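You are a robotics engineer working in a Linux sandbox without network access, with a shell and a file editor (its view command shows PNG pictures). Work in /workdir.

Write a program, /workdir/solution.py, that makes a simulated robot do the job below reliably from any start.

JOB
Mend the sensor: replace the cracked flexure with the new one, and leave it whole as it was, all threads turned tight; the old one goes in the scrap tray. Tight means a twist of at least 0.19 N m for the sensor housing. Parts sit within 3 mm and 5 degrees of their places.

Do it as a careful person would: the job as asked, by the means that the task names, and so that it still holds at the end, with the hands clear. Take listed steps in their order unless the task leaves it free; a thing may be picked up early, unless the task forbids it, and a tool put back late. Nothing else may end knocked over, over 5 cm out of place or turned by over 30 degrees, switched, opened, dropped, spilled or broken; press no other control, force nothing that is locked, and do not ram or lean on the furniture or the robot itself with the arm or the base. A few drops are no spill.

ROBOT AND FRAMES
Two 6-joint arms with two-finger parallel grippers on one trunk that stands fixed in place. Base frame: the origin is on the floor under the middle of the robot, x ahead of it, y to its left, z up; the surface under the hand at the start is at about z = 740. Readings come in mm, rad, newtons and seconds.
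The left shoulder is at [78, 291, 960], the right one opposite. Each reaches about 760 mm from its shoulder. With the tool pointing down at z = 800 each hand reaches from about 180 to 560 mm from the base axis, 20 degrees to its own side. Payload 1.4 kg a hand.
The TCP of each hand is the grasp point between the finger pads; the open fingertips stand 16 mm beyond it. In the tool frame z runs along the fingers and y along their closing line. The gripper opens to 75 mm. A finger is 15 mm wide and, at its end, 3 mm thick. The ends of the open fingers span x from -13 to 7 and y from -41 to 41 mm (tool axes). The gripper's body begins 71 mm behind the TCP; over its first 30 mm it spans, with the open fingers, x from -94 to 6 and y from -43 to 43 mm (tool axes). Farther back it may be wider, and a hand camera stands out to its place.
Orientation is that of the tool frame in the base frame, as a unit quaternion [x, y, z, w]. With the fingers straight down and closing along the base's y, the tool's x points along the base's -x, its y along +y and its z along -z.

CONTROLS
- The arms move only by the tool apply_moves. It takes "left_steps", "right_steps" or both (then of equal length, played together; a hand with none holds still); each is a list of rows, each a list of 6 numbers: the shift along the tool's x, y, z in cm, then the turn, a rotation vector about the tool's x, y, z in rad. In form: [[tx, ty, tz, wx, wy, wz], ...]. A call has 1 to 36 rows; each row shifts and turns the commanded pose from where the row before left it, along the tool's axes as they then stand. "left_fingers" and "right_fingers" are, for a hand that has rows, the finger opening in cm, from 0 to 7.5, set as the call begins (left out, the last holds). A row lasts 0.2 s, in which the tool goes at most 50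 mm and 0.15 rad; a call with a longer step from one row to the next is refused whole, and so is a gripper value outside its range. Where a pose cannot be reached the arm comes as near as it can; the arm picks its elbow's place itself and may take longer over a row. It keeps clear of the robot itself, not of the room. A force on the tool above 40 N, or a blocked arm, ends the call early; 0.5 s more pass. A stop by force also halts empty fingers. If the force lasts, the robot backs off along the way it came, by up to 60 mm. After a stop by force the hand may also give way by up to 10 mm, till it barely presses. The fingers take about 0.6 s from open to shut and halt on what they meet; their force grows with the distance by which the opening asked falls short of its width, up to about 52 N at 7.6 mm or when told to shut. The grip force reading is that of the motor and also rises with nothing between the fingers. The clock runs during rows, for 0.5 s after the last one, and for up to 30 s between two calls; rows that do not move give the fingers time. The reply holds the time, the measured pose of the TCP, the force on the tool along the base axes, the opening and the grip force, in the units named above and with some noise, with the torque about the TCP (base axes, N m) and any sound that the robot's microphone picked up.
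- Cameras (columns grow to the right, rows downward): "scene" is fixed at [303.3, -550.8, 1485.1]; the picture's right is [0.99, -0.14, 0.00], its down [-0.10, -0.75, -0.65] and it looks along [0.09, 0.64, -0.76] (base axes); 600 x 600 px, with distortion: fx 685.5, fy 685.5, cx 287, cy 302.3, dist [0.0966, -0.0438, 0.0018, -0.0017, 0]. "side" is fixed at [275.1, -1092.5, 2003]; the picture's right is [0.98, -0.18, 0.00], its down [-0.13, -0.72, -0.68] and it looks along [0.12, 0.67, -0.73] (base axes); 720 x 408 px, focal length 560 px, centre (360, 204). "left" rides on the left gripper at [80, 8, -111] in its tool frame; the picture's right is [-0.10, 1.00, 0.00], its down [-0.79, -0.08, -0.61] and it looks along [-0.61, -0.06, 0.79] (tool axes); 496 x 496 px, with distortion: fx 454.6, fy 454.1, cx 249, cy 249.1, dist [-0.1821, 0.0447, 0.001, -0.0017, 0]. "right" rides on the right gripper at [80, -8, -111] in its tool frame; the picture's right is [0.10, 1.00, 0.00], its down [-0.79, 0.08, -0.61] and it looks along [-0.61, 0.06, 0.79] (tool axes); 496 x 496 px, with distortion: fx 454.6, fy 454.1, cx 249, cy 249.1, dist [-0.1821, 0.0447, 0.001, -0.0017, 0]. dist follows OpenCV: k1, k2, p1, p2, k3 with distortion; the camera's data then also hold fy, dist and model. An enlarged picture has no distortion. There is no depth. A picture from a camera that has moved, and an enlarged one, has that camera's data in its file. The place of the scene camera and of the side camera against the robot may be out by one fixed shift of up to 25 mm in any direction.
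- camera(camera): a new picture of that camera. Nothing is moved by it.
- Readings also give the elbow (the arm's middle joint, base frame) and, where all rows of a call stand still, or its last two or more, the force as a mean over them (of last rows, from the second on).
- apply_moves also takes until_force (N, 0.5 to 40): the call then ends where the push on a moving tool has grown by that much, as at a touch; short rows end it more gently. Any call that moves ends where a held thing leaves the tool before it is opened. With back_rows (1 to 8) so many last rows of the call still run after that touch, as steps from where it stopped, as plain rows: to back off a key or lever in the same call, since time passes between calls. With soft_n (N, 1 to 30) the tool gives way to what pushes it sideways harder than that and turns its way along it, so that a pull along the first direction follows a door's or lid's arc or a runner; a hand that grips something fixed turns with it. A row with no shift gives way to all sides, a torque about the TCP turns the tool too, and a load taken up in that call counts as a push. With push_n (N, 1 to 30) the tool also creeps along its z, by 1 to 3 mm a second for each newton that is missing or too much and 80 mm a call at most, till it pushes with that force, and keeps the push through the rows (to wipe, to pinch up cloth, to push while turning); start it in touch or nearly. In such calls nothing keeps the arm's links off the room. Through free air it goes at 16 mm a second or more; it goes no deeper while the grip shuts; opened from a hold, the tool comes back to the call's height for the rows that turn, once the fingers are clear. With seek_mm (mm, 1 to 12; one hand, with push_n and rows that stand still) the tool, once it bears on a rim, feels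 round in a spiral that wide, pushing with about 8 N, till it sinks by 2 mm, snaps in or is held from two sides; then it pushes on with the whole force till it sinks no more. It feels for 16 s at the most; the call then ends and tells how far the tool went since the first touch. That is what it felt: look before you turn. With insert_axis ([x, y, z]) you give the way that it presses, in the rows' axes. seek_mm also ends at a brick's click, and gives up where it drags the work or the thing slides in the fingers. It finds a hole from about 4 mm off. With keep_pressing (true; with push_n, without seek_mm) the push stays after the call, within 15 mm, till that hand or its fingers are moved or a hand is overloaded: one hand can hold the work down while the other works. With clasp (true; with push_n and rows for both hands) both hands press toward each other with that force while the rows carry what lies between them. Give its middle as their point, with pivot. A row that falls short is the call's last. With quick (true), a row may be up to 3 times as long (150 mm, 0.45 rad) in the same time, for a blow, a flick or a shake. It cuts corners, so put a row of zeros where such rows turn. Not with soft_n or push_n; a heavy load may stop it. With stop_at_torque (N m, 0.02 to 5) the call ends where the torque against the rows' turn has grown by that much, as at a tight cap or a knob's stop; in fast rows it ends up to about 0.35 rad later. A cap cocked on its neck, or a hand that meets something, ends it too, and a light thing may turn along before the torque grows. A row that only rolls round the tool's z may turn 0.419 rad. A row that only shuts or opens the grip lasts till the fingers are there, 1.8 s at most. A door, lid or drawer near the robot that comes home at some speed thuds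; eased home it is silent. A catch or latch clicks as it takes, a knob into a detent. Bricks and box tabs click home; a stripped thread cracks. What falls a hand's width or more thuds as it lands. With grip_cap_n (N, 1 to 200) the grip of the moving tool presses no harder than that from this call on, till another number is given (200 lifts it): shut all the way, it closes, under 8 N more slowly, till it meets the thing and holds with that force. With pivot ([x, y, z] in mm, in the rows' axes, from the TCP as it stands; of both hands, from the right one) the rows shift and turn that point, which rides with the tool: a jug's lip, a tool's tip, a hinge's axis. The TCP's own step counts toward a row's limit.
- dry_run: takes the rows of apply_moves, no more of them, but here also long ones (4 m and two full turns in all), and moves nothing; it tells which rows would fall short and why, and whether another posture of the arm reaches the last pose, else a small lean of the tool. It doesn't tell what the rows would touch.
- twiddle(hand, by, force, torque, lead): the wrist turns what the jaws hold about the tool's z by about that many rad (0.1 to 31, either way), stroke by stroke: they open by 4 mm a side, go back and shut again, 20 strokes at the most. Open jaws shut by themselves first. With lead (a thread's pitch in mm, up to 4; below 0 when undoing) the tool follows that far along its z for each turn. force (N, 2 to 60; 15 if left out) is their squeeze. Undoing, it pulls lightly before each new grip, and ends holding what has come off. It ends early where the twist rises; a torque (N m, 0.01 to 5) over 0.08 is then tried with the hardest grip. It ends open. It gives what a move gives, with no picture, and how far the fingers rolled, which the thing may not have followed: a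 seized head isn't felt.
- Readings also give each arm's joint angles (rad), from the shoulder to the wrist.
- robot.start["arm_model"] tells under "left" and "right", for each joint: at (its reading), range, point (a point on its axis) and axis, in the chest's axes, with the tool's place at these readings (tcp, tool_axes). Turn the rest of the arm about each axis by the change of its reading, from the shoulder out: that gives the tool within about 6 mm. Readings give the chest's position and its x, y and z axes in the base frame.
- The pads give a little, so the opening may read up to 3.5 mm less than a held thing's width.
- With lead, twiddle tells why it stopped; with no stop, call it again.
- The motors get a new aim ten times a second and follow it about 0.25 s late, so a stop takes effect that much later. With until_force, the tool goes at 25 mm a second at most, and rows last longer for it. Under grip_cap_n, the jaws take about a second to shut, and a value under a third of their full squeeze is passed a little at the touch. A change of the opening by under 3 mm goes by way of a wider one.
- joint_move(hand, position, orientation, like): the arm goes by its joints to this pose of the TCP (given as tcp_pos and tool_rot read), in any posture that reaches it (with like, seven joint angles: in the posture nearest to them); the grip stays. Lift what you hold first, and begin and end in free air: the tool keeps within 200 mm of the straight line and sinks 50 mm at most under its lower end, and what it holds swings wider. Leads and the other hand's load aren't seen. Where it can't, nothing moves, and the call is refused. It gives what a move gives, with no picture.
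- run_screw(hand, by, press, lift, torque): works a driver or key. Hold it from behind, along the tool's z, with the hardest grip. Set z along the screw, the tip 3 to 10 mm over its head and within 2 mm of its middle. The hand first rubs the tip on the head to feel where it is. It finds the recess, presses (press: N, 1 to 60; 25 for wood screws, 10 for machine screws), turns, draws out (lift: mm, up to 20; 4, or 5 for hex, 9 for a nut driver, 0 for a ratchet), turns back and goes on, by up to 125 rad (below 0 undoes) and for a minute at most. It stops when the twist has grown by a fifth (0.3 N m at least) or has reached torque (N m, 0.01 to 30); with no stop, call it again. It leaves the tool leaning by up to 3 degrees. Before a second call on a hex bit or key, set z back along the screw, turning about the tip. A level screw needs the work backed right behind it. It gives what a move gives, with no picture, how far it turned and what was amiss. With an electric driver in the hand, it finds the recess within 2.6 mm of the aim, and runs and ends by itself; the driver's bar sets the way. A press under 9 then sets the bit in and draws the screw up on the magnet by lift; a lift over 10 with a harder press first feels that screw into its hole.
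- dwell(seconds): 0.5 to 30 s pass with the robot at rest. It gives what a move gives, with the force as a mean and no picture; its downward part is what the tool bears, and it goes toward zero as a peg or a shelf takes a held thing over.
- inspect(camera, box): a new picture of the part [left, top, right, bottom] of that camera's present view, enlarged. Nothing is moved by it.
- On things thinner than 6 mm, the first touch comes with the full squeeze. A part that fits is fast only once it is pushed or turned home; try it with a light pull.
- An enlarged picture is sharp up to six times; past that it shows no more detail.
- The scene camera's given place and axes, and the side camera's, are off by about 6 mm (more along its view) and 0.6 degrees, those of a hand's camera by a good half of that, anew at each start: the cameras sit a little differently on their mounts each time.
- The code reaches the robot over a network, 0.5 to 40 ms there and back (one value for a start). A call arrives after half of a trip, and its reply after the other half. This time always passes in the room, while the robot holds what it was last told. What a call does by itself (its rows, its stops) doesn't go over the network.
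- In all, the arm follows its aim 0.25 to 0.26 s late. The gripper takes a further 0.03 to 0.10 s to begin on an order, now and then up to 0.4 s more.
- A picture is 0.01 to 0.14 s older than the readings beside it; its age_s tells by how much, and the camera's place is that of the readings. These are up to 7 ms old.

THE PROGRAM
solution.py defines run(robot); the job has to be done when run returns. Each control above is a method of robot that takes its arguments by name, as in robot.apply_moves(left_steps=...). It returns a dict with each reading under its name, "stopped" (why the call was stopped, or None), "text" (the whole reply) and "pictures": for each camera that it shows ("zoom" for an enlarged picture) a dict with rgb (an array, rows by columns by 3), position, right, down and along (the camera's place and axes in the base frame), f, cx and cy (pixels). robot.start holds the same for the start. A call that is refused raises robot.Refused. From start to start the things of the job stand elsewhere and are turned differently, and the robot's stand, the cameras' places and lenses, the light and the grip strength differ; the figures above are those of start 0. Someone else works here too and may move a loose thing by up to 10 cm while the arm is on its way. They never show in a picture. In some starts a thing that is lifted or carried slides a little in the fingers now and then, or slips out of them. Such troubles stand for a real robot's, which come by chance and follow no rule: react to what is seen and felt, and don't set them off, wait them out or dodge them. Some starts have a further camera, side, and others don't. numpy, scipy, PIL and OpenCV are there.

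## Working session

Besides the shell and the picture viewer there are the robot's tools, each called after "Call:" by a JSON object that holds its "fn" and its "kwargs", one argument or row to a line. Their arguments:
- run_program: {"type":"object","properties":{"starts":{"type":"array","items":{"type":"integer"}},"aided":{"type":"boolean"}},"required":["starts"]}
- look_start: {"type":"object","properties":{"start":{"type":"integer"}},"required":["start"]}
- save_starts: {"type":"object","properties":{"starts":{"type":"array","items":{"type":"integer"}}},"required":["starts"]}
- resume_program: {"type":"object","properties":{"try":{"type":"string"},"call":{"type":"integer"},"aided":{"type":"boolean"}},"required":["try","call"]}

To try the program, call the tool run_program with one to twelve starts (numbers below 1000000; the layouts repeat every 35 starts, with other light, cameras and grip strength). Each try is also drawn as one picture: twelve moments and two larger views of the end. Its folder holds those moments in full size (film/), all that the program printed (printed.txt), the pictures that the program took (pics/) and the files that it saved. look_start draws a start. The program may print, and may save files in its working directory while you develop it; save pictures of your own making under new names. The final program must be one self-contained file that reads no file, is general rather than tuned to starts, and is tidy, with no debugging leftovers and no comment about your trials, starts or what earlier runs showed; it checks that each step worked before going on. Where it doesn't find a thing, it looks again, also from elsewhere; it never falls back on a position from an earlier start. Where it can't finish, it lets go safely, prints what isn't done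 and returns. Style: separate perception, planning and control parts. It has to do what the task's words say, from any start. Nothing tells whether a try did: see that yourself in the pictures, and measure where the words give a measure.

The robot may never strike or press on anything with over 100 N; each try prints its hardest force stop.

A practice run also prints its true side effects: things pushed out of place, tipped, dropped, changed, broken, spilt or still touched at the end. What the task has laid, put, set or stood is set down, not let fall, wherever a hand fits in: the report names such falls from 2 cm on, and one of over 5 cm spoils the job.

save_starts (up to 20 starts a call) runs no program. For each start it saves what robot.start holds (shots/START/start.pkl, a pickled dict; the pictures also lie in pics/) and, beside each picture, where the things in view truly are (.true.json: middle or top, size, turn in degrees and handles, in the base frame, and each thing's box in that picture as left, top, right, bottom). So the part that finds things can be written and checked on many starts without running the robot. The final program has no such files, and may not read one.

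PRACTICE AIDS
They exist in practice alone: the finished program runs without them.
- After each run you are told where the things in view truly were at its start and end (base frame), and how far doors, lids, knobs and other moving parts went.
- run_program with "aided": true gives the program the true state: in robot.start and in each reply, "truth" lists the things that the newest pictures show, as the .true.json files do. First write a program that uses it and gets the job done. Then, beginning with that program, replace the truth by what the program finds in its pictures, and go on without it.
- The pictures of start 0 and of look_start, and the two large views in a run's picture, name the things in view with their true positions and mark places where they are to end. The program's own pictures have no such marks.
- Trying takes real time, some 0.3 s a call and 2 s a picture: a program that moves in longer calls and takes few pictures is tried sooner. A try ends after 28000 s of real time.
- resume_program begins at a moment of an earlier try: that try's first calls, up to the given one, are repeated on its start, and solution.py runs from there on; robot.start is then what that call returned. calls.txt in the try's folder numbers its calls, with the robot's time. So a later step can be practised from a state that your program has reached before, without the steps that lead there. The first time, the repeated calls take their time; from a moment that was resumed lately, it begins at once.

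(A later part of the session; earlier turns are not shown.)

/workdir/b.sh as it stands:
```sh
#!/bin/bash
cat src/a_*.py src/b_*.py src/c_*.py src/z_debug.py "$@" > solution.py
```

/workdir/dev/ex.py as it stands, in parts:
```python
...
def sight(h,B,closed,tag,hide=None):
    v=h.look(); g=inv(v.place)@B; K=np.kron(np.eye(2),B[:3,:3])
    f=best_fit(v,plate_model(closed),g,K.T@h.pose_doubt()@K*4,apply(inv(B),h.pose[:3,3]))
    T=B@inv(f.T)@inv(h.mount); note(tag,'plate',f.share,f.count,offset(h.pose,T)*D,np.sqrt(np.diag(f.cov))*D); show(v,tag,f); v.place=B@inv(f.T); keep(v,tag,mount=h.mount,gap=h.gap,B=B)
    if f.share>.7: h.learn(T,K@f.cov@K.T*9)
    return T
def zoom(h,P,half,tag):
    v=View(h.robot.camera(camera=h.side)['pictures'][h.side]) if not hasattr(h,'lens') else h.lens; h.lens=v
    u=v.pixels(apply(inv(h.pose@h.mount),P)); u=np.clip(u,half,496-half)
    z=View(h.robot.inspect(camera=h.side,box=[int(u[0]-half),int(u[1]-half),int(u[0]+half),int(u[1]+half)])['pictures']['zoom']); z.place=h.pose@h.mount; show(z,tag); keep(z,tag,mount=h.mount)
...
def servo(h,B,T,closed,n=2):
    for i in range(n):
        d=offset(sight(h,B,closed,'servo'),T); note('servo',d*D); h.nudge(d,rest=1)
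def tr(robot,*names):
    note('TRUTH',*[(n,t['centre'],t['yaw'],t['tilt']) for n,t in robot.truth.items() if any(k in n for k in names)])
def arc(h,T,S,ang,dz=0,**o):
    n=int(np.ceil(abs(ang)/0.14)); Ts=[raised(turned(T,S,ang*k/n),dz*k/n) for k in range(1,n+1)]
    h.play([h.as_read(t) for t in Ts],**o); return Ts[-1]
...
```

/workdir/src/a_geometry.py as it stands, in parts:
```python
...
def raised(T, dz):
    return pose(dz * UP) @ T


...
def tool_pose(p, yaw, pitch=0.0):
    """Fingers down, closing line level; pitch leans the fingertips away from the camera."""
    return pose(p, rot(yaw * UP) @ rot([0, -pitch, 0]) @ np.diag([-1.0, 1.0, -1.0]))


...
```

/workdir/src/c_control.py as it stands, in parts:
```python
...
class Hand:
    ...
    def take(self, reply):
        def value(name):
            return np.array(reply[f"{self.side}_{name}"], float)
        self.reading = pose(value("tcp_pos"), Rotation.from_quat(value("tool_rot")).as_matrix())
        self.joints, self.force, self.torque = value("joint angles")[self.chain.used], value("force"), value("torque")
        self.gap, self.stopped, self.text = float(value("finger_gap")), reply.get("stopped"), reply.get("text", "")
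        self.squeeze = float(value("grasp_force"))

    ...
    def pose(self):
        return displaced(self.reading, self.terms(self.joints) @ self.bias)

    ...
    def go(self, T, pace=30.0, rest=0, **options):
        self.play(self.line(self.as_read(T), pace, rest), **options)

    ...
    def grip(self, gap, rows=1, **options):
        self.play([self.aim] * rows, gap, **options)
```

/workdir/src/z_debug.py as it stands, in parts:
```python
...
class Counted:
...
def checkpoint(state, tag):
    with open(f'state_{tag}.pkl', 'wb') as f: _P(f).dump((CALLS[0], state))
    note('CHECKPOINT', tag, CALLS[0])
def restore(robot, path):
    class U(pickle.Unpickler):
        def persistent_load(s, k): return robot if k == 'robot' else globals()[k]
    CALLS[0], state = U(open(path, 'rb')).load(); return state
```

```bash
cd /workdir; cat src/b_vision.py
```

```text
# ====================================================================== perception

TABLE = 740.0
TIP = 16.0


class View:
    """A picture with its lens. All points here are in the camera's own frame."""

    def __init__(self, picture):
        self.rgb = np.asarray(picture["rgb"])
        self.size = np.array(self.rgb.shape[1::-1])
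        axes = np.array([picture["right"], picture["down"], picture["along"]], float).T
        self.given = pose(picture["position"], Rotation.from_matrix(axes).as_matrix())
        self.focal = np.array([picture["f"], picture.get("fy", picture["f"])], float)
        self.centre = np.array([picture["cx"], picture["cy"]], float) - 0.5
        self.dist = np.array(picture.get("dist", [0] * 5), float)
        self.image = cv2.GaussianBlur(np.sqrt(self.rgb.astype(np.float32) / 255), (0, 0), 0.7)
        self.place = self.given
        self.blocked = np.zeros(self.rgb.shape[:2], np.uint8)

    def pixels(self, Q):
        depth = np.maximum(Q[..., 2], 1e-3)
        x, y = Q[..., 0] / depth, Q[..., 1] / depth
        r = np.minimum(x * x + y * y, 1.2)
        k1, k2, p1, p2, k3 = self.dist
        gain = 1 + r * (k1 + r * (k2 + r * k3))
        bent = [x * gain + 2 * p1 * x * y + p2 * (r + 2 * x * x), y * gain + p1 * (r + 2 * y * y) + 2 * p2 * x * y]
        return np.stack(bent, -1) * self.focal + self.centre

    def project(self, points):
        """Pixels of points in the work frame."""
        return self.pixels(apply(inv(self.place), points))

    def on_level(self, uv, z):
        """Work-frame points at height z that the pixels show."""
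        K = np.array([[self.focal[0], 0, self.centre[0]], [0, self.focal[1], self.centre[1]], [0, 0, 1]])
        flat = cv2.undistortPointsIter(np.asarray(uv, float).reshape(-1, 1, 2), K, self.dist, None, None, (3, 30, 1e-9))
        ways = np.c_[flat.reshape(-1, 2), np.ones(len(flat))] @ self.place[:3, :3].T
        return self.place[:3, 3] + ways * ((z - self.place[2, 3]) / ways[:, 2])[:, None]

    def shows(self, uv):
        """Which pixels lie in the picture and are not blocked."""
        inside = (uv > 3).all(-1) & (uv < self.size - 4).all(-1)
        ij = np.clip(np.round(uv), 0, self.size - 1).astype(int)
        return inside & (self.blocked[ij[..., 1], ij[..., 0]] == 0)

    def block(self, Q):
        """Rule out the part of the picture that a convex body with the corners Q covers."""
        corners = np.clip(self.pixels(Q), -1e4, 1e4).astype(np.int32)
        cv2.fillConvexPoly(self.blocked, cv2.convexHull(corners), 1)

    def sample(self, uv, image=None):
        uv = uv.astype(np.float32)
        return cv2.remap(self.image if image is None else image, uv[..., 0], uv[..., 1], cv2.INTER_LINEAR,
                         borderMode=cv2.BORDER_REPLICATE)

    def edge_near(self, uv, normals, polarity, reach):
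        """Distance along each normal to the best edge, and that edge's contrast."""
        count = int(np.ceil(reach * 2)) + 3
        steps = np.arange(-count, count + 1) * 0.5
        grid, along = uv[:, None] + steps[None, :, None] * normals[:, None], normals[:, None, ::-1] * [-1, 1]
        profile = sum(self.sample(grid + a * along) for a in (-1.5, 0, 1.5)) / 3
        slope, steps = profile[:, 2:] - profile[:, :-2], steps[1:-1]
        size = np.where(slope.sum(2) * polarity[:, None] < 0, 0, np.linalg.norm(slope, axis=2) / np.sqrt(3))
        peak = np.zeros(size.shape, bool)
        peak[:, 1:-1] = (size[:, 1:-1] >= size[:, :-2]) & (size[:, 1:-1] > size[:, 2:])
        best = np.argmax(peak * size * np.exp(-(steps / reach) ** 2), 1).clip(1, len(steps) - 2)
        rows = np.arange(len(best))
        a, b, c = size[rows, best - 1], size[rows, best], size[rows, best + 1]
        return steps[best] + np.clip(0.25 * (a - c) / np.minimum(a - 2 * b + c, -1e-9), -0.5, 0.5), b * peak[rows, best]


class Fit:
    """Pose of a model in the camera's frame, found by drawing its edges onto the picture's.

    A model maps the eye, in the model's frame, to edge points, their outward normals and their
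    polarity (1: brighter outside, -1: darker outside, 0: either). The guess holds with the
    covariance doubt (three shifts, three turns about the point pivot).
    """

    def __init__(self, view, model, guess, doubt, reaches, pivot=(0, 0, 0), start=None, slack=0.8):
        self.T, self.share, self.count, self.cov = (guess if start is None else start), 0.0, 0, doubt
        pivot, prior = np.array(pivot, float), np.linalg.inv(doubt)
        for reach in reaches:
            P, uv, normals, polarity = self.edges(view, model)
            if len(P) < 8:
                return
            shift, contrast = view.edge_near(uv, normals, polarity, reach)
            found, trust = uv + shift[:, None] * normals, np.clip((contrast - 0.004) / 0.016, 0, 1)
            for scale in np.maximum(reach * np.array([0.5, 0.4, 0.3]), 0.6 * slack):
                Q = apply(self.T, P)
                uv = view.pixels(Q)
                miss = ((found - uv) * normals).sum(1)
                G = ((view.pixels(Q + 0.01 * self.T[:3, :3].T[:, None]) - uv) * normals).sum(2).T / 0.01
                J, weight = np.c_[G, np.cross(P - pivot, G)], trust / (1 + (miss / scale) ** 2) ** 2 / scale ** 2
                drift = inv(guess) @ self.T
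                H = J.T @ (J * weight[:, None]) + prior
                pull = prior @ np.r_[apply(drift, pivot) - pivot, rotvec(drift[:3, :3])]
                step = np.linalg.solve(H, J.T @ (weight * miss) - pull)
                self.T = self.T @ pose(step[:3] + pivot, rot(step[3:])) @ pose(-pivot)
        miss = ((found - view.pixels(apply(self.T, P))) * normals).sum(1)
        self.good = (np.abs(miss) < slack) & (trust > 0.2)
        self.share, self.count, self.cov, self.points = self.good.mean(), int(self.good.sum()), np.linalg.inv(H), P
        self.miss = miss  #D

    def edges(self, view, model):
        P, N, polarity = model(inv(self.T)[:3, 3])
        Q, M = apply(self.T, P), N @ self.T[:3, :3].T
        uv = view.pixels(Q)
        normals = unit(view.pixels(Q + 0.1 * unit(np.cross(M, Q))) - uv)[:, ::-1] * [1, -1]
        normals *= np.sign(((view.pixels(Q + 0.1 * M) - uv) * normals).sum(1))[:, None]
        seen = view.shows(uv) & (Q[:, 2] > 10)
        return P[seen], uv[seen], normals[seen], polarity[seen]


def spread(*deviations):
    return np.diag(np.square(deviations))


def best_fit(view, model, guess, doubt, pivot=(0, 0, 0), tries=10, enough=0.9, slack=0.8):
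    """Fit from the guess and from poses scattered round it, until one explains the picture well."""
    rng, best, pivot = np.random.default_rng(0), None, np.array(pivot, float)
    for k in range(tries):
        d = rng.multivariate_normal(np.zeros(6), doubt) * (0 if k < 2 else 0.6)
        start = guess @ pose(d[:3] + pivot, rot(d[3:])) @ pose(-pivot)
        reaches = np.array((5, 3, 2, 1.5) if k == 0 else (16, 12, 8, 5, 3, 2, 1.5)) * slack / 0.8
        fit = Fit(view, model, guess, doubt, reaches, pivot, start, slack)
        if best is None or fit.count * fit.share > best.count * best.share:
            best = fit
        if best.share > enough and k > 0:
            break
    return best


def edge_set(*groups):
    """Join groups of (points, normals, polarity[, which of them count])."""
    parts = [(P[keep[0]], N[keep[0]], sign) if keep else (P, N, sign) for P, N, sign, *keep in groups]
    return (np.vstack([p[0] for p in parts]), np.vstack([p[1] for p in parts]),
            np.concatenate([np.full(len(p[0]), float(p[2])) for p in parts]))


# ---- the gripper, in the tool frame

FINGER_EDGES = [((3.9, 0, 16), (-3.5, 0, 16), 5, (0, -1, 0)), ((-6.2, 0, 14.8), (-20.9, 0, -2.4), 16, (0, -1, 0)),
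                ((6, 3.27, 12.9), (6, 7.3, -9.2), 12, (0, 1, 0)), ((5.6, 0.8, 16.2), (5.8, 1.8, 16.4), 3, (0, 0, 1))]
FINGER_HULLS = [[(7, -0.5, 17.5), (-6, -0.5, 17.5), (7, 3.6, 17.5), (7, 9, -13), (7, -0.5, -13), (-31, -0.5, -13)],
                [(7, 8.5, -11), (7, -0.5, -11), (-29, -0.5, -11), (7, 33, -62), (7, -0.5, -62), (-72, -0.5, -62)]]
PALM = [(x, y, z) for x in (-90, 8) for y in (-50, 50) for z in (-62, -70)]


def on_finger(points, gap, side):
    return (np.asarray(points, float) + [0, gap / 2, 0]) * [1, side, 1]


def finger_model(gap):
    def model(eye):
        groups = []
        for side, (a, b, count, out) in itertools.product((-1, 1), FINGER_EDGES):
            P = on_finger(np.linspace(a, b, count), gap, side)
            N = unit(np.cross(P[-1] - P[0], P - eye))
            groups.append((P, N * np.sign(N @ (np.array(out) * [1, side, 1]))[:, None], 1))
        return edge_set(*groups)
    return model


def find_mount(view, given, gap):
    """Where the hand camera really sits on the tool, from the outline of the open fingers."""
    doubt, shifts = spread(4, 4, 4, 0.003, 0.003, 0.003), itertools.product((-5, 0, 5), (-4, 0, 4), (-4, 4))
    fits = [Fit(view, finger_model(gap), inv(given), doubt, (8, 5, 3, 2, 1.5), given[:3, 3], inv(given) @ pose(shift))
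            for shift in shifts]
    return max(fits, key=lambda fit: fit.count)


def block_gripper(view, mount, gap):
    for side, hull in itertools.product((-1, 1), FINGER_HULLS):
        view.block(apply(inv(mount), on_finger(hull, gap, side)))
    view.block(apply(inv(mount), PALM))


# ---- the sensor's base; its frame lies on the table, y through the two tabs

PLATE = [Box((-50, -50, 0), (50, 50, 11.8), 0.9), Box((-11.85, 45, 0), (11.85, 72.65, 3.7), 0.6),
         Box((-11.85, -72.65, 0), (11.85, -45, 3.7), 0.6)]


def plate_model(closed):
    def model(eye):
        tower = [Cylinder(29, 12, 82.3), Cylinder(9, 82, 98), Cylinder(4, 98, 127)] if closed else [Cylinder(29, 12, 82)]
        groups = []
        for box in PLATE:
            P, N = box.outline(eye)
            groups.append((P, N, 1, in_sight(P, eye, [b for b in PLATE if b is not box] + tower, 1.5, np.inf)))
        if closed:
            P, N, _ = Cylinder(28.85, 24, 82.3).rim(eye, 82.3)
            groups.append((P, N, 0, in_sight(P, eye, tower[1:], 1)))
        return edge_set(*groups)
    return model
```

```bash
cd /workdir; cat src/c_control.py src/z_debug.py dev/ex.py
```

```text
# ========================================================================= control

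class Hand:
    """One arm. Poses are the true ones: the motors' readings, corrected by what the camera has shown."""

    BIAS = np.array([0.03] * 6 + [1.0] * 3 + [0.004] * 3 + [15.0] * 3 + [0.02, 0.02, 0.04])
    PLAY = np.array([0.8] * 3 + [0.004] * 3)

    def __init__(self, robot, side):
        self.robot, self.side, self.chain = robot, side, Chain(robot.start, side)
        self.bias, self.doubt = np.zeros(18), np.diag(self.BIAS ** 2)
        self.take(robot.start)
        self.aim = self.reading
        self.mount = inv(self.reading) @ View(robot.start["pictures"][side]).given

    def take(self, reply):
        def value(name):
            return np.array(reply[f"{self.side}_{name}"], float)
        self.reading = pose(value("tcp_pos"), Rotation.from_quat(value("tool_rot")).as_matrix())
        self.joints, self.force, self.torque = value("joint angles")[self.chain.used], value("force"), value("torque")
        self.gap, self.stopped, self.text = float(value("finger_gap")), reply.get("stopped"), reply.get("text", "")
        self.squeeze = float(value("grasp_force"))

    def terms(self, joints):
        """How offsets of the joints, of the tool and of the arm's foot displace the tool."""
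        R, p, J = (a[0] for a in self.chain.forward(joints[None]))
        foot = np.eye(6)
        foot[:3, 3:] = np.cross(np.eye(3), p - [400, 0, 800]).T
        return np.c_[J, np.kron(np.eye(2), R), foot]

    @property
    def pose(self):
        return displaced(self.reading, self.terms(self.joints) @ self.bias)

    def as_read(self, T):
        """The reading at which the tool is truly at T."""
        return displaced(T, -self.terms(self.chain.inverse(T)[0][0]) @ self.bias)

    def pose_doubt(self):
        A = self.terms(self.joints)
        return A @ self.doubt @ A.T + np.diag(self.PLAY ** 2)

    def learn(self, T, noise):
        """Take in that the tool is now truly at T, give or take the covariance noise."""
        A = self.terms(self.joints)
        gain = self.doubt @ A.T @ np.linalg.inv(self.pose_doubt() + noise)
        self.bias = self.bias + gain @ offset(self.pose, T)
        self.doubt = self.doubt - gain @ A @ self.doubt

    def look(self):
        view = View(self.robot.camera(camera=self.side)["pictures"][self.side])
        view.place = self.pose @ self.mount
        block_gripper(view, self.mount, self.gap)
        return view

    def call(self, control, **arguments):
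        self.take(getattr(self.robot, control)(**arguments))
        trace(self, control, arguments)  #D

    def play(self, aims, gap=None, **options):
        """Send the aims (poses as read), one row each."""
        rows, last = [], self.aim
        for aim in aims:
            step = inv(last) @ aim
            rows.append([float(v) for v in np.r_[step[:3, 3] / 10, rotvec(step[:3, :3])]])
            last = aim
        self.wanted = last  #D
        if gap is not None:
            options[f"{self.side}_fingers"] = float(np.clip(gap, 0, 75)) / 10
        for first in range(0, len(rows), 36):
            self.call("apply_moves", **{f"{self.side}_steps": rows[first:first + 36]}, **options)
            if self.stopped:
                self.aim = self.reading
                return
        self.aim = last

    def line(self, aim, pace=30.0, rest=0, start=None):
        """Aims along the straight way to aim, pace mm a row."""
        start = self.aim if start is None else start
        way = offset(start, aim)
        count = int(max(1, np.ceil(norm(way[:3]) / pace), np.ceil(norm(way[3:]) / 0.12)))
        return [displaced(start, way * k / count) for k in range(1, count + 1)] + [aim] * rest

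    def go(self, T, pace=30.0, rest=0, **options):
        self.play(self.line(self.as_read(T), pace, rest), **options)

    def nudge(self, d, pace=10.0, rest=0, **options):
        self.play(self.line(displaced(self.aim, np.r_[d, np.zeros(6 - len(d))]), pace, rest), **options)

    def grip(self, gap, rows=1, **options):
        self.play([self.aim] * rows, gap, **options)


import pickle, os
np.set_printoptions(precision=2, suppress=True, linewidth=200)
LOG = []; CALLS = [0]; PICS = [0]; CLOCK = [0]
def note(*a):
    LOG.append(' '.join(f'{x:.2f}' if isinstance(x, (float, np.floating)) else str(x) for x in a))
    with open('log.txt', 'a') as f: f.write(f'[{CALLS[0]} {CLOCK[0]:.0f}s] ' + LOG[-1] + '\n')
def trace(h, control, arguments):
    extra = [l for l in h.text.split('\n') if not l.startswith(('time_s', 'left_', 'right_', 'chest', 'left joints', 'right joints', 'truth'))]
    o = {k: (len(v) if k.endswith('steps') else v) for k, v in arguments.items()}
    with open('trace.txt', 'a') as f:
        f.write(f"[{CALLS[0]} {CLOCK[0]:.0f}s] {h.side[0]} {control if control != 'apply_moves' else ''} {' '.join(f'{k}={v}' for k, v in o.items())} p={h.pose[:3,3].round(1)} lag={offset(h.wanted,h.reading)[:3].round(1) if hasattr(h,chr(119)+chr(97)+chr(110)+chr(116)+chr(101)+chr(100)) else 0} yaw={np.degrees(yaw_of(h.pose)):.0f} F={h.force} T={h.torque} gap={h.gap} sq={h.squeeze} {h.stopped or ''} {' | '.join(extra)}\n")
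class Counted:
    def __init__(s, robot): s._r = robot; s.start = robot.start; s.Refused = robot.Refused; s.truth = {}
    def __getattr__(s, n):
        def f(**k):
            r = getattr(s._r, n)(**k); CALLS[0] += 1; CLOCK[0] = r.get('time_s', CLOCK[0])
            for t in r.get('truth', []):
                if 'centre' in t: s.truth[t['name']] = t
            return r
        return f
def show(view, tag, *fits):
    PICS[0] += 1; os.makedirs('dbg', exist_ok=True)
    im = cv2.resize((255 * (view.rgb[:, :, ::-1] / 255.) ** 0.7).astype(np.uint8), None, fx=1.5, fy=1.5, interpolation=cv2.INTER_CUBIC)
    for f in fits:
        if f is None or not hasattr(f, 'points'): continue
        for (u, v), g in zip(view.pixels(apply(f.T, f.points)), f.good):
            cv2.circle(im, (int(((u + .5) * 1.5 - .5) * 16), int(((v + .5) * 1.5 - .5) * 16)), 13, (0, 255, 0) if g else (0, 0, 255), -1, cv2.LINE_AA, 4)
    cv2.imwrite(f'dbg/{CALLS[0]:04d}_{tag}.jpg', im, [1, 88])
def keep(view, tag, **more):
    os.makedirs('views', exist_ok=True); d = dict(view.__dict__); d.pop('image')
    pickle.dump((d, more), open(f'views/{CALLS[0]:04d}_{tag}.pkl', 'wb'))
def kept(path):
    d, more = pickle.load(open(path, 'rb')); v = View.__new__(View); v.__dict__.update(d)
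    v.image = cv2.GaussianBlur(np.sqrt(v.rgb.astype(np.float32) / 255), (0, 0), 0.7); return v, more
class _P(pickle.Pickler):
    def persistent_id(s, o):
        if isinstance(o, Counted): return 'robot'
        if isinstance(o, type) and globals().get(o.__name__) is o and o.__module__ == Counted.__module__: return o.__name__
def checkpoint(state, tag):
    with open(f'state_{tag}.pkl', 'wb') as f: _P(f).dump((CALLS[0], state))
    note('CHECKPOINT', tag, CALLS[0])
def restore(robot, path):
    class U(pickle.Unpickler):
        def persistent_load(s, k): return robot if k == 'robot' else globals()[k]
    CALLS[0], state = U(open(path, 'rb')).load(); return state
D=np.array([1,1,1,57.3,57.3,57.3])
def sight(h,B,closed,tag,hide=None):
    v=h.look(); g=inv(v.place)@B; K=np.kron(np.eye(2),B[:3,:3])
    f=best_fit(v,plate_model(closed),g,K.T@h.pose_doubt()@K*4,apply(inv(B),h.pose[:3,3]))
    T=B@inv(f.T)@inv(h.mount); note(tag,'plate',f.share,f.count,offset(h.pose,T)*D,np.sqrt(np.diag(f.cov))*D); show(v,tag,f); v.place=B@inv(f.T); keep(v,tag,mount=h.mount,gap=h.gap,B=B)
    if f.share>.7: h.learn(T,K@f.cov@K.T*9)
    return T
def zoom(h,P,half,tag):
    v=View(h.robot.camera(camera=h.side)['pictures'][h.side]) if not hasattr(h,'lens') else h.lens; h.lens=v
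    u=v.pixels(apply(inv(h.pose@h.mount),P)); u=np.clip(u,half,496-half)
    z=View(h.robot.inspect(camera=h.side,box=[int(u[0]-half),int(u[1]-half),int(u[0]+half),int(u[1]+half)])['pictures']['zoom']); z.place=h.pose@h.mount; show(z,tag); keep(z,tag,mount=h.mount)
def szoom(robot,P,half,tag,cam='scene'):
    v=View(pickle.load(open(f'/workdir/shots/{START}/start.pkl','rb'))['pictures'][cam]); u=v.project(np.array(P,float))
    z=View(robot.inspect(camera=cam,box=[int(u[0]-half),int(u[1]-half),int(u[0]+half),int(u[1]+half)])['pictures']['zoom']); show(z,tag); keep(z,tag)
def servo(h,B,T,closed,n=2):
    for i in range(n):
        d=offset(sight(h,B,closed,'servo'),T); note('servo',d*D); h.nudge(d,rest=1)
def tr(robot,*names):
    note('TRUTH',*[(n,t['centre'],t['yaw'],t['tilt']) for n,t in robot.truth.items() if any(k in n for k in names)])
def arc(h,T,S,ang,dz=0,**o):
    n=int(np.ceil(abs(ang)/0.14)); Ts=[raised(turned(T,S,ang*k/n),dz*k/n) for k in range(1,n+1)]
    h.play([h.as_read(t) for t in Ts],**o); return Ts[-1]
START=0
```

```bash
cd /workdir; cat dev/e5.py; echo ------; cat dev/e3.py; echo -----; cat dev/e4.py; cat dev/mont.py; cat runs/008_start0/trace.txt | tail -20; cat runs/008_start0/log.txt | tail; cat shots/0/pics/000_scene.true.json | head -c 3500
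```

```text
def run(robot):
    robot=Counted(robot); S=np.array([375,40,740.]); B=pose(S)
    L,R=restore(robot,'/workdir/runs/007_start0/state_b.pkl'); L.take(robot.start)
    T=L.pose; T[:2,3]=S[:2]
    L.go(raised(T,25),5); zoom(L,S+[0,0,100],80,'z'); tr(robot,'stylus')
    L.go(raised(T,70),5); zoom(L,L.pose[:3,3]-[0,0,25],80,'z'); szoom(robot,S+[0,0,110],50,'sc'); tr(robot,'stylus')
    T=tool_pose(S+[0,0,180],0.6); L.go(T)
    for a in (-1.1,-1.1,1.1,1.1,-2.2): T=arc(L,T,S,a); note(offset(T,L.pose)*D, offset(L.aim,L.reading)*D)
    L.go(tool_pose(S+[-30,0,180],0.,.3)); sight(L,B,True,'s'); szoom(robot,S+[-10,0,120],60,'sc'); zoom(L,S+[0,0,80],80,'z'); zoom(L,L.pose[:3,3]-[0,0,25],90,'z')
    checkpoint((L,R),'c')
------
def run(robot):
    log=[]; rng=np.random.default_rng(1)
    S=np.array([t['centre'] for t in robot.start['truth'] if t['name']=='sensor housing'][0]); S[2]=740
    A={h:Arm(robot,h,log) for h in('left','right')}; home={'left':[270,290,970],'right':[270,-290,970]}
    for h,a in A.items():
        a.go(np.r_[a.cp[:2],max(a.cp[2],970)]); a.go(home[h],down(0))
    for h,a in A.items():
        ch=Chain(robot.start,h); sg=1 if h=='left' else -1
        T=grip([S[0]-80,S[1]+(130 if sg>0 else -20),930],sg*-0.3)
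        T=grip([250,S[1]+120,850],0.) if h=='left' else grip([260,S[1]-100,850],0.)
        a.go(np.r_[T[:2,3],950],T[:3,:3]); a.go(T[:3,3])
        for g in (10,40,75):
            a.go(a.cp,fingers=g,hold=3); a.snap('gap')
        a.go(np.r_[a.cp[:2],930])
        n=0
        for k in range(3000):
            T=grip(S+[rng.uniform(-130,50),rng.uniform(-130,130),rng.uniform(160,210)],rng.uniform(-2,2),rng.choice([0,0,.35]))
            e=app(inv(T@pose(rv([-0.5,-0.52,1.5]),[80,0,-111])),S); 
            if abs(e[0]/e[2])>.25 or not -.4<e[1]/e[2]<-.12 or ch.margin(T)[0]<.05: continue
            a.go(T[:3,3],T[:3,:3],hold=1); a.snap('plate'); n+=1
            if n==9: break
        a.go(np.r_[a.cp[:2],a.cp[2]]); a.go(home[h],down(0))
    pickle.dump(dict(log=log,S=S,start={k:v for k,v in robot.start.items() if k!='pictures'}),open('log.pkl','wb'))
-----
def sight(h,B,closed,tag,wide=False):
    v=h.look(); g=inv(v.place)@B
    fs=[Fit(v,plate_model(closed),g,(10,10,10,.05,.05,.05),(20,12,8,5,3,2,1.5) if wide else (6,4,3,2,1.5),(0,0,40),g@pose(d)) for d in ([(0,0,0),(12,0,0),(-12,0,0),(0,12,0),(0,-12,0)] if wide else [(0,0,0)])]
    f=max(fs,key=lambda f:f.count); T=B@inv(f.T)@inv(h.mount); note(tag,'plate',f.share,f.count,offset(h.pose,T)*[1,1,1,57,57,57]); show(v,tag,f); v.place=B@inv(f.T); keep(v,tag,mount=h.mount,gap=h.gap,B=B)
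    if f.share>.6: h.learn(T)
    return T
def zoom(h,P,half,tag):
    v=View(h.robot.start['pictures'][h.side]) if not hasattr(h,'lens') else h.lens; h.lens=v
    u=v.pixels(apply(inv(h.pose@h.mount),P)); u=np.clip(u,half,496-half)
    z=View(h.robot.inspect(camera=h.side,box=[int(u[0]-half),int(u[1]-half),int(u[0]+half),int(u[1]+half)])['pictures']['zoom']); z.place=h.pose@h.mount; show(z,tag); keep(z,tag,mount=h.mount)
def servo(h,B,T,closed,n=2):
    for i in range(n):
        d=offset(sight(h,B,closed,'servo'),T); note('servo',d*[1,1,1,57,57,57]); h.nudge(d,rest=1)
def run(robot):
    robot=Counted(robot); S=np.array([375,40,740.]); B=pose(S)
    L=Hand(robot,'left'); R=Hand(robot,'right')
    R.go(tool_pose([280,-280,970],0)); L.go(tool_pose([240,220,950],0))
    for h in(L,R):
        v=h.look(); v.blocked[:]=0; f=find_mount(v,h.mount,h.gap); h.mount=inv(f.T); note(h.side,f.share,h.mount[:3,3])
    L.lens=View(robot.start['pictures']['left']); R.lens=View(robot.start['pictures']['right'])
    L.go(tool_pose(S+[-40,10,190],0)); sight(L,B,True,'a',True)
    L.go(tool_pose(S+[0,0,160],-1.2)); sight(L,B,True,'b')
    L.go(tool_pose(S+[0,0,160],-0.5)); sight(L,B,True,'b')
    for d in ([3,0,0],[0,0,-4],[-1,1,0]):
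        L.nudge(np.array(d,float))
        for i in range(4): note('lag',offset(L.aim,L.reading)[:3]); L.call('dwell',seconds=0.5)
    T=tool_pose(S+[0,0,102],-0.5); L.go(raised(T,20),gap=30,rest=2); L.go(T,10); servo(L,B,T,True,1)
    zoom(L,S+[0,0,95],70,'z')
    checkpoint((L,R),'a')
    L.call('twiddle',hand='left',by=-20,force=20,lead=-1.0); L.aim=L.reading
    sight(L,B,True,'after'); zoom(L,S+[0,0,95],70,'z')
    checkpoint((L,R),'b')
import sys,cv2,numpy as np
out=sys.argv[1]; n=int(sys.argv[2]); S=int(sys.argv[3]); fs=sys.argv[4:]
ims=[]
for f in fs:
    im=cv2.imread(f); h,w=im.shape[:2]; k=S/max(h,w); im=cv2.resize(im,(int(w*k),int(h*k)),interpolation=cv2.INTER_AREA if k<1 else cv2.INTER_CUBIC)
    c=np.zeros((S,S,3),np.uint8); c[:im.shape[0],:im.shape[1]]=im
    c=(255*(c/255.)**(1 if f.endswith("jpg") else 0.7)).astype(np.uint8)
    cv2.putText(c,f.split('/')[-1][:-4],(5,18),0,0.55,(0,255,255),1); ims.append(c)
while len(ims)%n: ims.append(np.zeros((S,S,3),np.uint8))
cv2.imwrite(out,np.vstack([np.hstack(ims[i:i+n]) for i in range(0,len(ims),n)]))
[45 50s] l  left_steps=5 p=[374.   39.3 865.9] lag=[-0.7 -0.9 -3.5] yaw=34 F=[ 0.5 -0.8 -2.1] T=[-0.01 -0.04  0.02] gap=17.0 sq=23.5  
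[47 53s] l  left_steps=10 p=[376.2  38.  912.7] lag=[ 1.4 -2.1 -1.6] yaw=34 F=[-2.9  0.9 -2.9] T=[-0.05 -0.01  0.02] gap=17.0 sq=23.7  
[50 54s] l  left_steps=1 p=[375.8  38.4 917.9] lag=[ 1.  -1.7 -1.9] yaw=34 F=[ 5.4 -4.1 -0.8] T=[-0.02  0.01  0.02] gap=17.0 sq=23.7  
[51 56s] l  left_steps=8 p=[375.8  39.4 918.7] lag=[ 1.  -0.8 -1.2] yaw=-28 F=[-5.8  5.6 -1.1] T=[ 0.01 -0.05  0.06] gap=17.0 sq=23.9  
[52 58s] l  left_steps=8 p=[375.7  40.2 918.5] lag=[ 0.8  0.  -1.5] yaw=-91 F=[ 3.7 -2.9 -0.9] T=[-0.01  0.    0.07] gap=17.0 sq=24.0  
[53 61s] l  left_steps=8 p=[374.8  38.2 918.7] lag=[-0.  -2.  -1.2] yaw=-29 F=[ 3.9 -4.  -0.2] T=[-0.02  0.   -0.07] gap=17.0 sq=24.1  
[54 63s] l  left_steps=8 p=[374.9  39.3 917.8] lag=[ 0.1 -0.8 -2. ] yaw=34 F=[ 6.9 -5.   0.1] T=[-0.02  0.05 -0.04] gap=17.0 sq=23.5  
[55 67s] l  left_steps=16 p=[374.8  39.5 918.2] lag=[-0.1 -0.7 -1.8] yaw=-91 F=[ 4.9 -3.9  1.5] T=[0.02 0.02 0.05] gap=17.0 sq=23.3  
[56 70s] l  left_steps=14 p=[344.5  39.2 918.7] lag=[-0.3 -0.9 -1.1] yaw=-0 F=[ 4.4 -3.2 -0.1] T=[-0.02  0.04 -0.06] gap=17.0 sq=23.9  
[46 50s] TRUTH ('stylus', [375.0, 41.0, 846.0], 36.0, 0)
[49 53s] TRUTH ('stylus', [377.0, 40.0, 893.0], 36.0, 0)
[51 56s] [ 0.77 -0.62 -1.34 -0.02 -0.12  0.27] [ 1.   -0.77 -1.2  -0.06 -0.13  0.31]
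[52 58s] [ 0.7   0.21 -1.5   0.3   0.11  0.23] [ 0.81  0.02 -1.46  0.25  0.11  0.26]
[53 61s] [-0.21 -1.81 -1.34 -0.24  0.41 -0.67] [-0.   -1.97 -1.2  -0.27  0.39 -0.64]
[54 63s] [-0.05 -0.69 -2.18  0.16  0.37 -0.51] [ 0.13 -0.8  -1.97  0.12  0.37 -0.48]
[55 67s] [-0.22 -0.46 -1.81  0.39  0.19  0.23] [-0.09 -0.68 -1.76  0.33  0.19  0.26]
[57 70s] s plate 0.97 163 [-1.86  0.61  0.26  0.14  0.02 -0.22] [0.15 0.12 0.17 0.04 0.05 0.06]
[60 70s] CHECKPOINT c 60
{"time_s": 0.0, "things": [{"name": "new flexure", "centre": [312.0, -195.0, 746.0], "size": [50.0, 50.0, 12.0], "yaw": 34.0, "tilt": 0, "foot_top_z": [740.0, 752.0], "box": [222, 479, 267, 527]}, {"name": "stylus", "centre": [375.0, 40.0, 821.0], "size": [18.0, 18.0, 91.0], "yaw": -90.0, "tilt": 0, "foot_top_z": [776.0, 867.0], "box": [266, 270, 280, 301]}, {"name": "sensor housing", "centre": [375.0, 40.0, 793.0], "size": [58.0, 58.0, 58.0], "yaw": -90.0, "tilt": 0, "foot_top_z": [764.0, 822.0], "box": [250, 279, 296, 341]}, {"name": "scrap tray", "top": [381.0, 227.0, 744.0], "size": [104.0, 104.0], "yaw": -113.0}, {"name": "green spares board", "centre": [335.0, -125.0, 758.0], "size": [90.0, 170.0, 36.0], "yaw": -90.0, "tilt": 0, "foot_top_z": [740.0, 776.0], "box": [184, 404, 335, 490]}, {"name": "scrap tray", "centre": [381.0, 227.0, 752.0], "size": [110.0, 110.0, 25.0], "yaw": -113.0, "tilt": 0, "foot_top_z": [740.0, 765.0], "box": [216, 201, 303, 269]}, {"name": "pattern projector", "centre": [210.0, -275.0, 771.0], "size": [28.0, 42.0, 50.0], "yaw": -90.0, "tilt": 0, "foot_top_z": [746.0, 796.0], "box": [127, 564, 175, 610]}, {"name": "diffuser ring", "centre": [292.0, -282.0, 751.0], "size": [54.0, 54.0, 10.0], "yaw": -90.0, "tilt": 0, "foot_top_z": [746.0, 756.0], "box": [207, 555, 260, 615]}, {"name": "ring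 light", "centre": [380.0, -282.0, 752.0], "size": [54.0, 54.0, 12.0], "yaw": -90.0, "tilt": 0, "foot_top_z": [746.0, 758.0], "box": [293, 542, 345, 601]}, {"name": "marker ball", "centre": [200.0, -340.0, 761.0], "size": [19.0, 19.0, 30.0], "yaw": -90.0, "tilt": 0, "foot_top_z": [746.0, 776.0]}, {"name": "grey projector board", "centre": [340.0, -320.0, 748.0], "size": [150.0, 330.0, 16.0], "yaw": -90.0, "tilt": 0, "foot_top_z": [740.0, 756.0], "box": [117, 523, 453, 620]}, {"name": "knurled nut", "centre": [255.0, -365.0, 754.0], "size": [27.0, 27.0, 16.0], "yaw": -90.0, "tilt": 0, "foot_top_z": [746.0, 762.0]}, {"name": "spacer", "centre": [310.0, -365.0, 761.0], "size": [18.0, 18.0, 30.0], "yaw": -90.0, "tilt": 0, "foot_top_z": [746.0, 776.0]}, {"name": "camera", "centre": [465.0, -282.0, 766.0], "size": [42.0, 42.0, 40.0], "yaw": -90.0, "tilt": 0, "foot_top_z": [746.0, 786.0], "box": [374, 527, 428, 585]}, {"name": "lens cap", "centre": [385.0, -362.0, 752.0], "size": [41.0, 41.0, 12.0], "yaw": -90.0, "tilt": 0, "foot_top_z": [746.0, 758.0]}, {"name": "long lens", "centre": [465.0, -360.0, 774.0], "size": [34.0, 34.0, 55.0], "yaw": -90.0, "tilt": 0, "foot_top_z": [746.0, 801.0], "box": [409, 606, 444, 619]}]}
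```

View /workdir/start0/pics/000_scene.png

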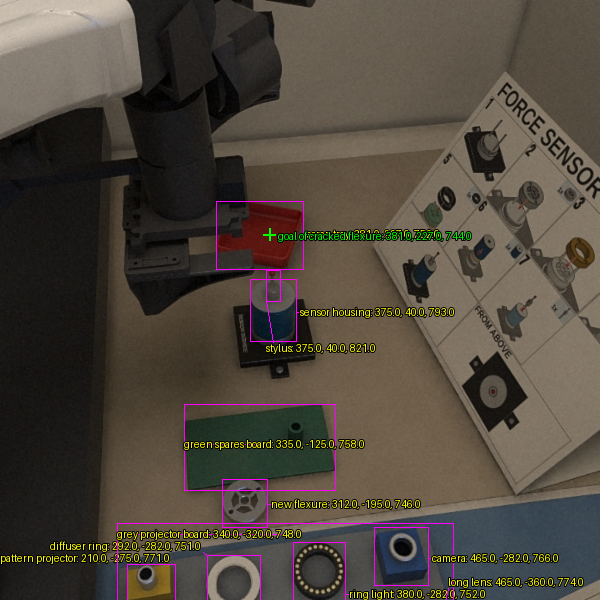

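```bash
cd /workdir; cat > dev/e6.py <<'EOF'
def run(robot):
    robot=Counted(robot); S=np.array([375,40,740.]); B=pose(S)
    L,R=restore(robot,'/workdir/runs/008_start0/state_c.pkl'); L.take(robot.start); R.take(robot.start)
    L.go(tool_pose([260,300,950],0))
    R.go(tool_pose(S+[-40,-40,190],0.6,.35)); sight(R,B,True,'a')
    R.go(tool_pose(S+[0,0,150],0.,.35)); sight(R,B,True,'a')
    R.go(tool_pose(S+[0,0,130],1.6,.35)); sight(R,B,True,'a'); zoom(R,S+[0,0,80],60,'z')
    R.go(tool_pose(S+[0,0,130],-0.6,.35)); sight(R,B,True,'a')
    T0=tool_pose(S+[0,0,68],-0.6,.35)
    R.go(raised(T0,35),rest=1); R.go(T0,10,rest=1); servo(R,B,T0,True,1)
    checkpoint((L,R),'d')
    for k in range(3):
        R.grip(0,rows=6,grip_cap_n=25); T=T0
        for i in range(4):
            T=arc(R,T,S,0.6)
        robot.camera(camera='scene'); tr(robot,'housing')
        R.grip(75,rows=3); arc(R,T,S,-2.4)
    sight(R,B,True,'b')
    checkpoint((L,R),'e')
EOF
./b.sh dev/ex.py dev/e6.py
```

```text
(no output)
```

Call:
{"fn": "resume_program", "kwargs": {
  "try": "008_start0",
  "call": 60,
  "aided": true
}}

```text
start 0: the program ran to its end; ended at 134 s after 39 calls; force stops 0; side effects: sensor stylus is still touched; picture: runs/009_start0/film.png
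truly, at the start (base frame, mm): new flexure middle [312.0, -195.0, 746.0], turned 34.0 degrees; stylus middle [375.0, 40.0, 821.0], turned -90.0 degrees; sensor housing middle [375.0, 40.0, 793.0], turned -90.0 degrees; scrap tray top [381.0, 227.0, 744.0], turned -113.0 degrees; green spares board middle [335.0, -125.0, 758.0], turned -90.0 degrees; scrap tray middle [381.0, 227.0, 752.0], turned -113.0 degrees; pattern projector middle [210.0, -275.0, 771.0], turned -90.0 degrees; diffuser ring middle [292.0, -282.0, 751.0], turned -90.0 degrees; ring light middle [380.0, -282.0, 752.0], turned -90.0 degrees; marker ball middle [200.0, -340.0, 761.0], turned -90.0 degrees; grey projector board middle [340.0, -320.0, 748.0], turned -90.0 degrees; knurled nut middle [255.0, -365.0, 754.0], turned -90.0 degrees; spacer middle [310.0, -365.0, 761.0], turned -90.0 degrees; camera middle [465.0, -282.0, 766.0], turned -90.0 degrees; lens cap middle [385.0, -362.0, 752.0], turned -90.0 degrees; long lens middle [465.0, -360.0, 774.0], turned -90.0 degrees
truly, at the end (base frame, mm): new flexure middle [312.0, -195.0, 746.0], turned 34.0 degrees; gauge board middle [375.0, 40.0, 800.0], turned -90.0 degrees; pressure ring middle [375.0, 40.0, 811.0], turned -90.0 degrees; stylus middle [259.0, 297.0, 929.0], turned 2.0 degrees; sensor housing middle [375.0, 40.0, 795.0], turned -40.0 degrees; scrap tray top [381.0, 227.0, 744.0], turned -113.0 degrees; green spares board middle [335.0, -125.0, 758.0], turned -90.0 degrees; scrap tray middle [381.0, 227.0, 752.0], turned -113.0 degrees; force sensor leaflet middle [676.0, -4.0, 873.0], turned -81.0 degrees; ring light middle [380.0, -282.0, 752.0], turned -90.0 degrees; camera middle [465.0, -282.0, 766.0], turned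 -90.0 degrees; diffuser ring middle [292.0, -282.0, 751.0], turned -90.0 degrees; pattern projector middle [210.0, -275.0, 771.0], turned -90.0 degrees; grey projector board middle [340.0, -320.0, 748.0], turned -90.0 degrees; lens cap middle [385.0, -362.0, 752.0], turned -90.0 degrees; long lens middle [465.0, -360.0, 774.0], turned -90.0 degrees
```

```bash
cd /workdir; cat runs/009_start0/trace.txt runs/009_start0/log.txt; python3 dev/mont.py /tmp/m.png 3 500 runs/009_start0/dbg/*.jpg
```

```text
[61 73s] l  left_steps=10 p=[263.2 300.3 950. ] lag=[3.4 0.3 0.1] yaw=0 F=[ 1.8 -0.5 -0.8] T=[ 0.05 -0.07  0.05] gap=17.0 sq=23.5  
[62 76s] r  right_steps=10 p=[332.2  -1.5 930.1] lag=[-2.8 -1.5  0.1] yaw=34 F=[-4.2 -5.  -2. ] T=[ 0.    0.06 -0.03] gap=74.9 sq=0.1  
[64 78s] r  right_steps=6 p=[373.7  39.6 889.6] lag=[-1.3 -0.4 -0.4] yaw=0 F=[-1.2 -1.6  0.8] T=[-0.05  0.04  0.04] gap=74.9 sq=0.0  
[66 82s] r  right_steps=14 p=[376.5  39.6 869.2] lag=[ 1.4 -0.5  0. ] yaw=91 F=[-6.  -4.2  0.5] T=[-0.04 -0.05 -0.06] gap=74.9 sq=0.0  
[69 86s] r  right_steps=19 p=[374.6  40.3 869. ] lag=[-0.4  0.4  0. ] yaw=-34 F=[-5.7 -7.6 -1.3] T=[0.06 0.02 0.03] gap=74.9 sq=0.1  
[71 87s] r  right_steps=2 p=[375.1  39.2 843. ] lag=[ 0.1 -0.6  1.1] yaw=-35 F=[ 0.  -0.5  2.8] T=[0.   0.06 0.  ] gap=74.9 sq=0.0  
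[72 89s] r  right_steps=5 p=[375.1  39.6 808.7] lag=[ 0.2 -0.2  1.9] yaw=-35 F=[-0.3 -0.8  1.5] T=[0.02 0.07 0.  ] gap=74.9 sq=0.0  
[74 90s] r  right_steps=2 p=[375.3  39.8 807.4] lag=[ 0.1 -0.6  0.9] yaw=-34 F=[-1.5 -2.4 -0.1] T=[0.03 0.06 0.02] gap=74.9 sq=0.0  
[75 93s] r  right_steps=6 grip_cap_n=25 right_fingers=0.0 p=[376.3  39.6 806.8] lag=[ 1.1 -0.7  0.4] yaw=-35 F=[-2.1 -4.6 -0.1] T=[ 0.1  -0.15 -0.04] gap=57.3 sq=26.0  
[76 95s] r  right_steps=5 p=[377.2  40.6 806.4] lag=[ 2.2  0.8 -0.4] yaw=-1 F=[-0.5  0.7  1.6] T=[-0.01 -0.07 -0.14] gap=57.3 sq=26.2  
[77 96s] r  right_steps=5 p=[376.8  42.3 806.9] lag=[ 1.7  2.4 -0.1] yaw=33 F=[ 4.6  5.6 -1.1] T=[ 0.12  0.17 -0.07] gap=57.3 sq=26.4  
[78 98s] r  right_steps=5 p=[375.9  43.1 806.9] lag=[ 0.8  3.2 -0.3] yaw=68 F=[-5.2 -5.5 -0.1] T=[ 0.16  0.15 -0.15] gap=57.3 sq=25.9  
[79 99s] r  right_steps=5 p=[375.3  42.3 807.1] lag=[ 0.1  2.5 -0.1] yaw=102 F=[-6.  -3.5  0.5] T=[ 0.07  0.06 -0.1 ] gap=57.3 sq=26.1  
[81 101s] r  right_steps=3 right_fingers=7.5 p=[374.6  41.5 807.9] lag=[-0.5  1.7  0.8] yaw=103 F=[-3.4 -4.1  0.9] T=[ 0.03  0.04 -0.04] gap=74.9 sq=0.1  
[82 105s] r  right_steps=18 p=[374.6  39.8 806.7] lag=[-0.3  0.1  0. ] yaw=-34 F=[-4.3 -5.4 -0.3] T=[0.06 0.06 0.06] gap=74.9 sq=0.1  
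[83 108s] r  right_steps=6 grip_cap_n=25 right_fingers=0.0 p=[375.4  40.2 806.3] lag=[ 0.5  0.5 -0.4] yaw=-34 F=[2.6 3.1 0. ] T=[0.13 0.03 0.03] gap=57.3 sq=24.2  
[84 109s] r  right_steps=5 p=[376.1  41.2 806.5] lag=[ 1.1  1.3 -0.3] yaw=-1 F=[5.1 6.6 0.3] T=[-0.17  0.08 -0.1 ] gap=57.3 sq=23.9  
[85 111s] r  right_steps=5 p=[376.6  41.7 806.4] lag=[ 1.5  1.8 -0.5] yaw=33 F=[4.2 4.1 0.5] T=[ 0.09  0.15 -0.09] gap=57.3 sq=24.0  
[86 112s] r  right_steps=5 p=[375.9  42.1 806.1] lag=[ 0.8  2.3 -1. ] yaw=68 F=[-4.9 -3.6 -0.6] T=[ 0.07 -0.14 -0.13] gap=57.3 sq=24.2  
[87 114s] r  right_steps=5 p=[375.2  41.7 806.7] lag=[ 0.1  1.9 -0.4] yaw=102 F=[-5.6 -3.2  0.3] T=[-0.01  0.08 -0.16] gap=57.3 sq=24.4  
[89 115s] r  right_steps=3 right_fingers=7.5 p=[375.2  41.1 806.8] lag=[ 0.1  1.3 -0.3] yaw=102 F=[0.2 2.3 0.5] T=[ 0.04 -0.03 -0.03] gap=74.9 sq=0.0  
[90 120s] r  right_steps=18 p=[375.1  40.1 807.2] lag=[0.2 0.4 0.6] yaw=-34 F=[-3.3 -5.8  0.7] T=[0.05 0.   0.05] gap=74.9 sq=0.1  
[91 122s] r  right_steps=6 grip_cap_n=25 right_fingers=0.0 p=[375.6  40.6 806.9] lag=[0.7 0.9 0.2] yaw=-34 F=[-3.6 -5.3  0.7] T=[ 0.39 -0.19  0.08] gap=57.3 sq=24.9  
[92 124s] r  right_steps=5 p=[376.9  40.7 806.4] lag=[ 1.9  0.8 -0.4] yaw=-1 F=[-5.2 -5.9  0.6] T=[ 0.22 -0.18 -0.08] gap=57.3 sq=24.5  
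[93 125s] r  right_steps=5 p=[377.2  41.4 806.5] lag=[ 2.   1.5 -0.4] yaw=34 F=[-0.9  0.1  0.4] T=[ 0.02 -0.03 -0.13] gap=57.3 sq=24.5  
[94 127s] r  right_steps=5 p=[376.   42.6 807.1] lag=[ 0.9  2.7 -0. ] yaw=68 F=[-4.9 -3.  -0.1] T=[ 0.1   0.21 -0.13] gap=57.3 sq=24.7  
[95 128s] r  right_steps=5 p=[375.3  41.7 806.9] lag=[ 0.2  1.9 -0.2] yaw=102 F=[ 2.6  1.5 -0.7] T=[-0.15  0.33 -0.12] gap=57.3 sq=25.5  
[97 130s] r  right_steps=3 right_fingers=7.5 p=[374.7  40.6 807. ] lag=[-0.4  0.8 -0. ] yaw=103 F=[-2.2  0.5  0.6] T=[ 0.05 -0.02 -0.04] gap=74.9 sq=0.1  
[98 134s] r  right_steps=18 p=[374.5  39.6 807.5] lag=[-0.4 -0.1  0.8] yaw=-34 F=[ 0.  -0.7 -0.1] T=[0.06 0.04 0.04] gap=74.9 sq=0.0  
[63 76s] a plate 0.21 27 [ 44.53 -29.53   4.74   6.82   5.52  -7.19] [0.76 0.97 1.01 0.27 0.16 0.89]
[65 78s] a plate 0.90 118 [-7.58 10.14  7.26  4.66 -1.02 -2.03] [0.12 0.09 0.16 0.04 0.05 0.07]
[67 82s] a plate 0.94 123 [ 0.29 -1.92 -0.17 -0.94 -0.61  0.07] [0.06 0.1  0.12 0.15 0.04 0.13]
[70 86s] a plate 0.82 106 [ 0.34  0.71 -1.04  0.1   0.06 -0.52] [0.11 0.07 0.16 0.05 0.04 0.08]
[73 89s] servo plate 0.85 125 [-1.62 -0.56 -0.61  0.23 -0.01  0.31] [0.05 0.04 0.05 0.04 0.03 0.05]
[73 89s] servo [ 1.49  0.99 -0.11 -0.4  -0.1   0.02]
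[74 90s] CHECKPOINT d 74
[80 99s] TRUTH ('sensor housing', [375.0, 40.0, 794.0], 47.0, 0)
[88 114s] TRUTH ('sensor housing', [375.0, 40.0, 794.0], -176.0, 0)
[96 128s] TRUTH ('sensor housing', [375.0, 40.0, 795.0], -40.0, 0)
[99 134s] b plate 0.70 103 [ 0.23 -0.66 -2.19  0.05 -0.57 -0.18] [0.07 0.06 0.08 0.05 0.04 0.05]
[99 134s] CHECKPOINT e 99
```

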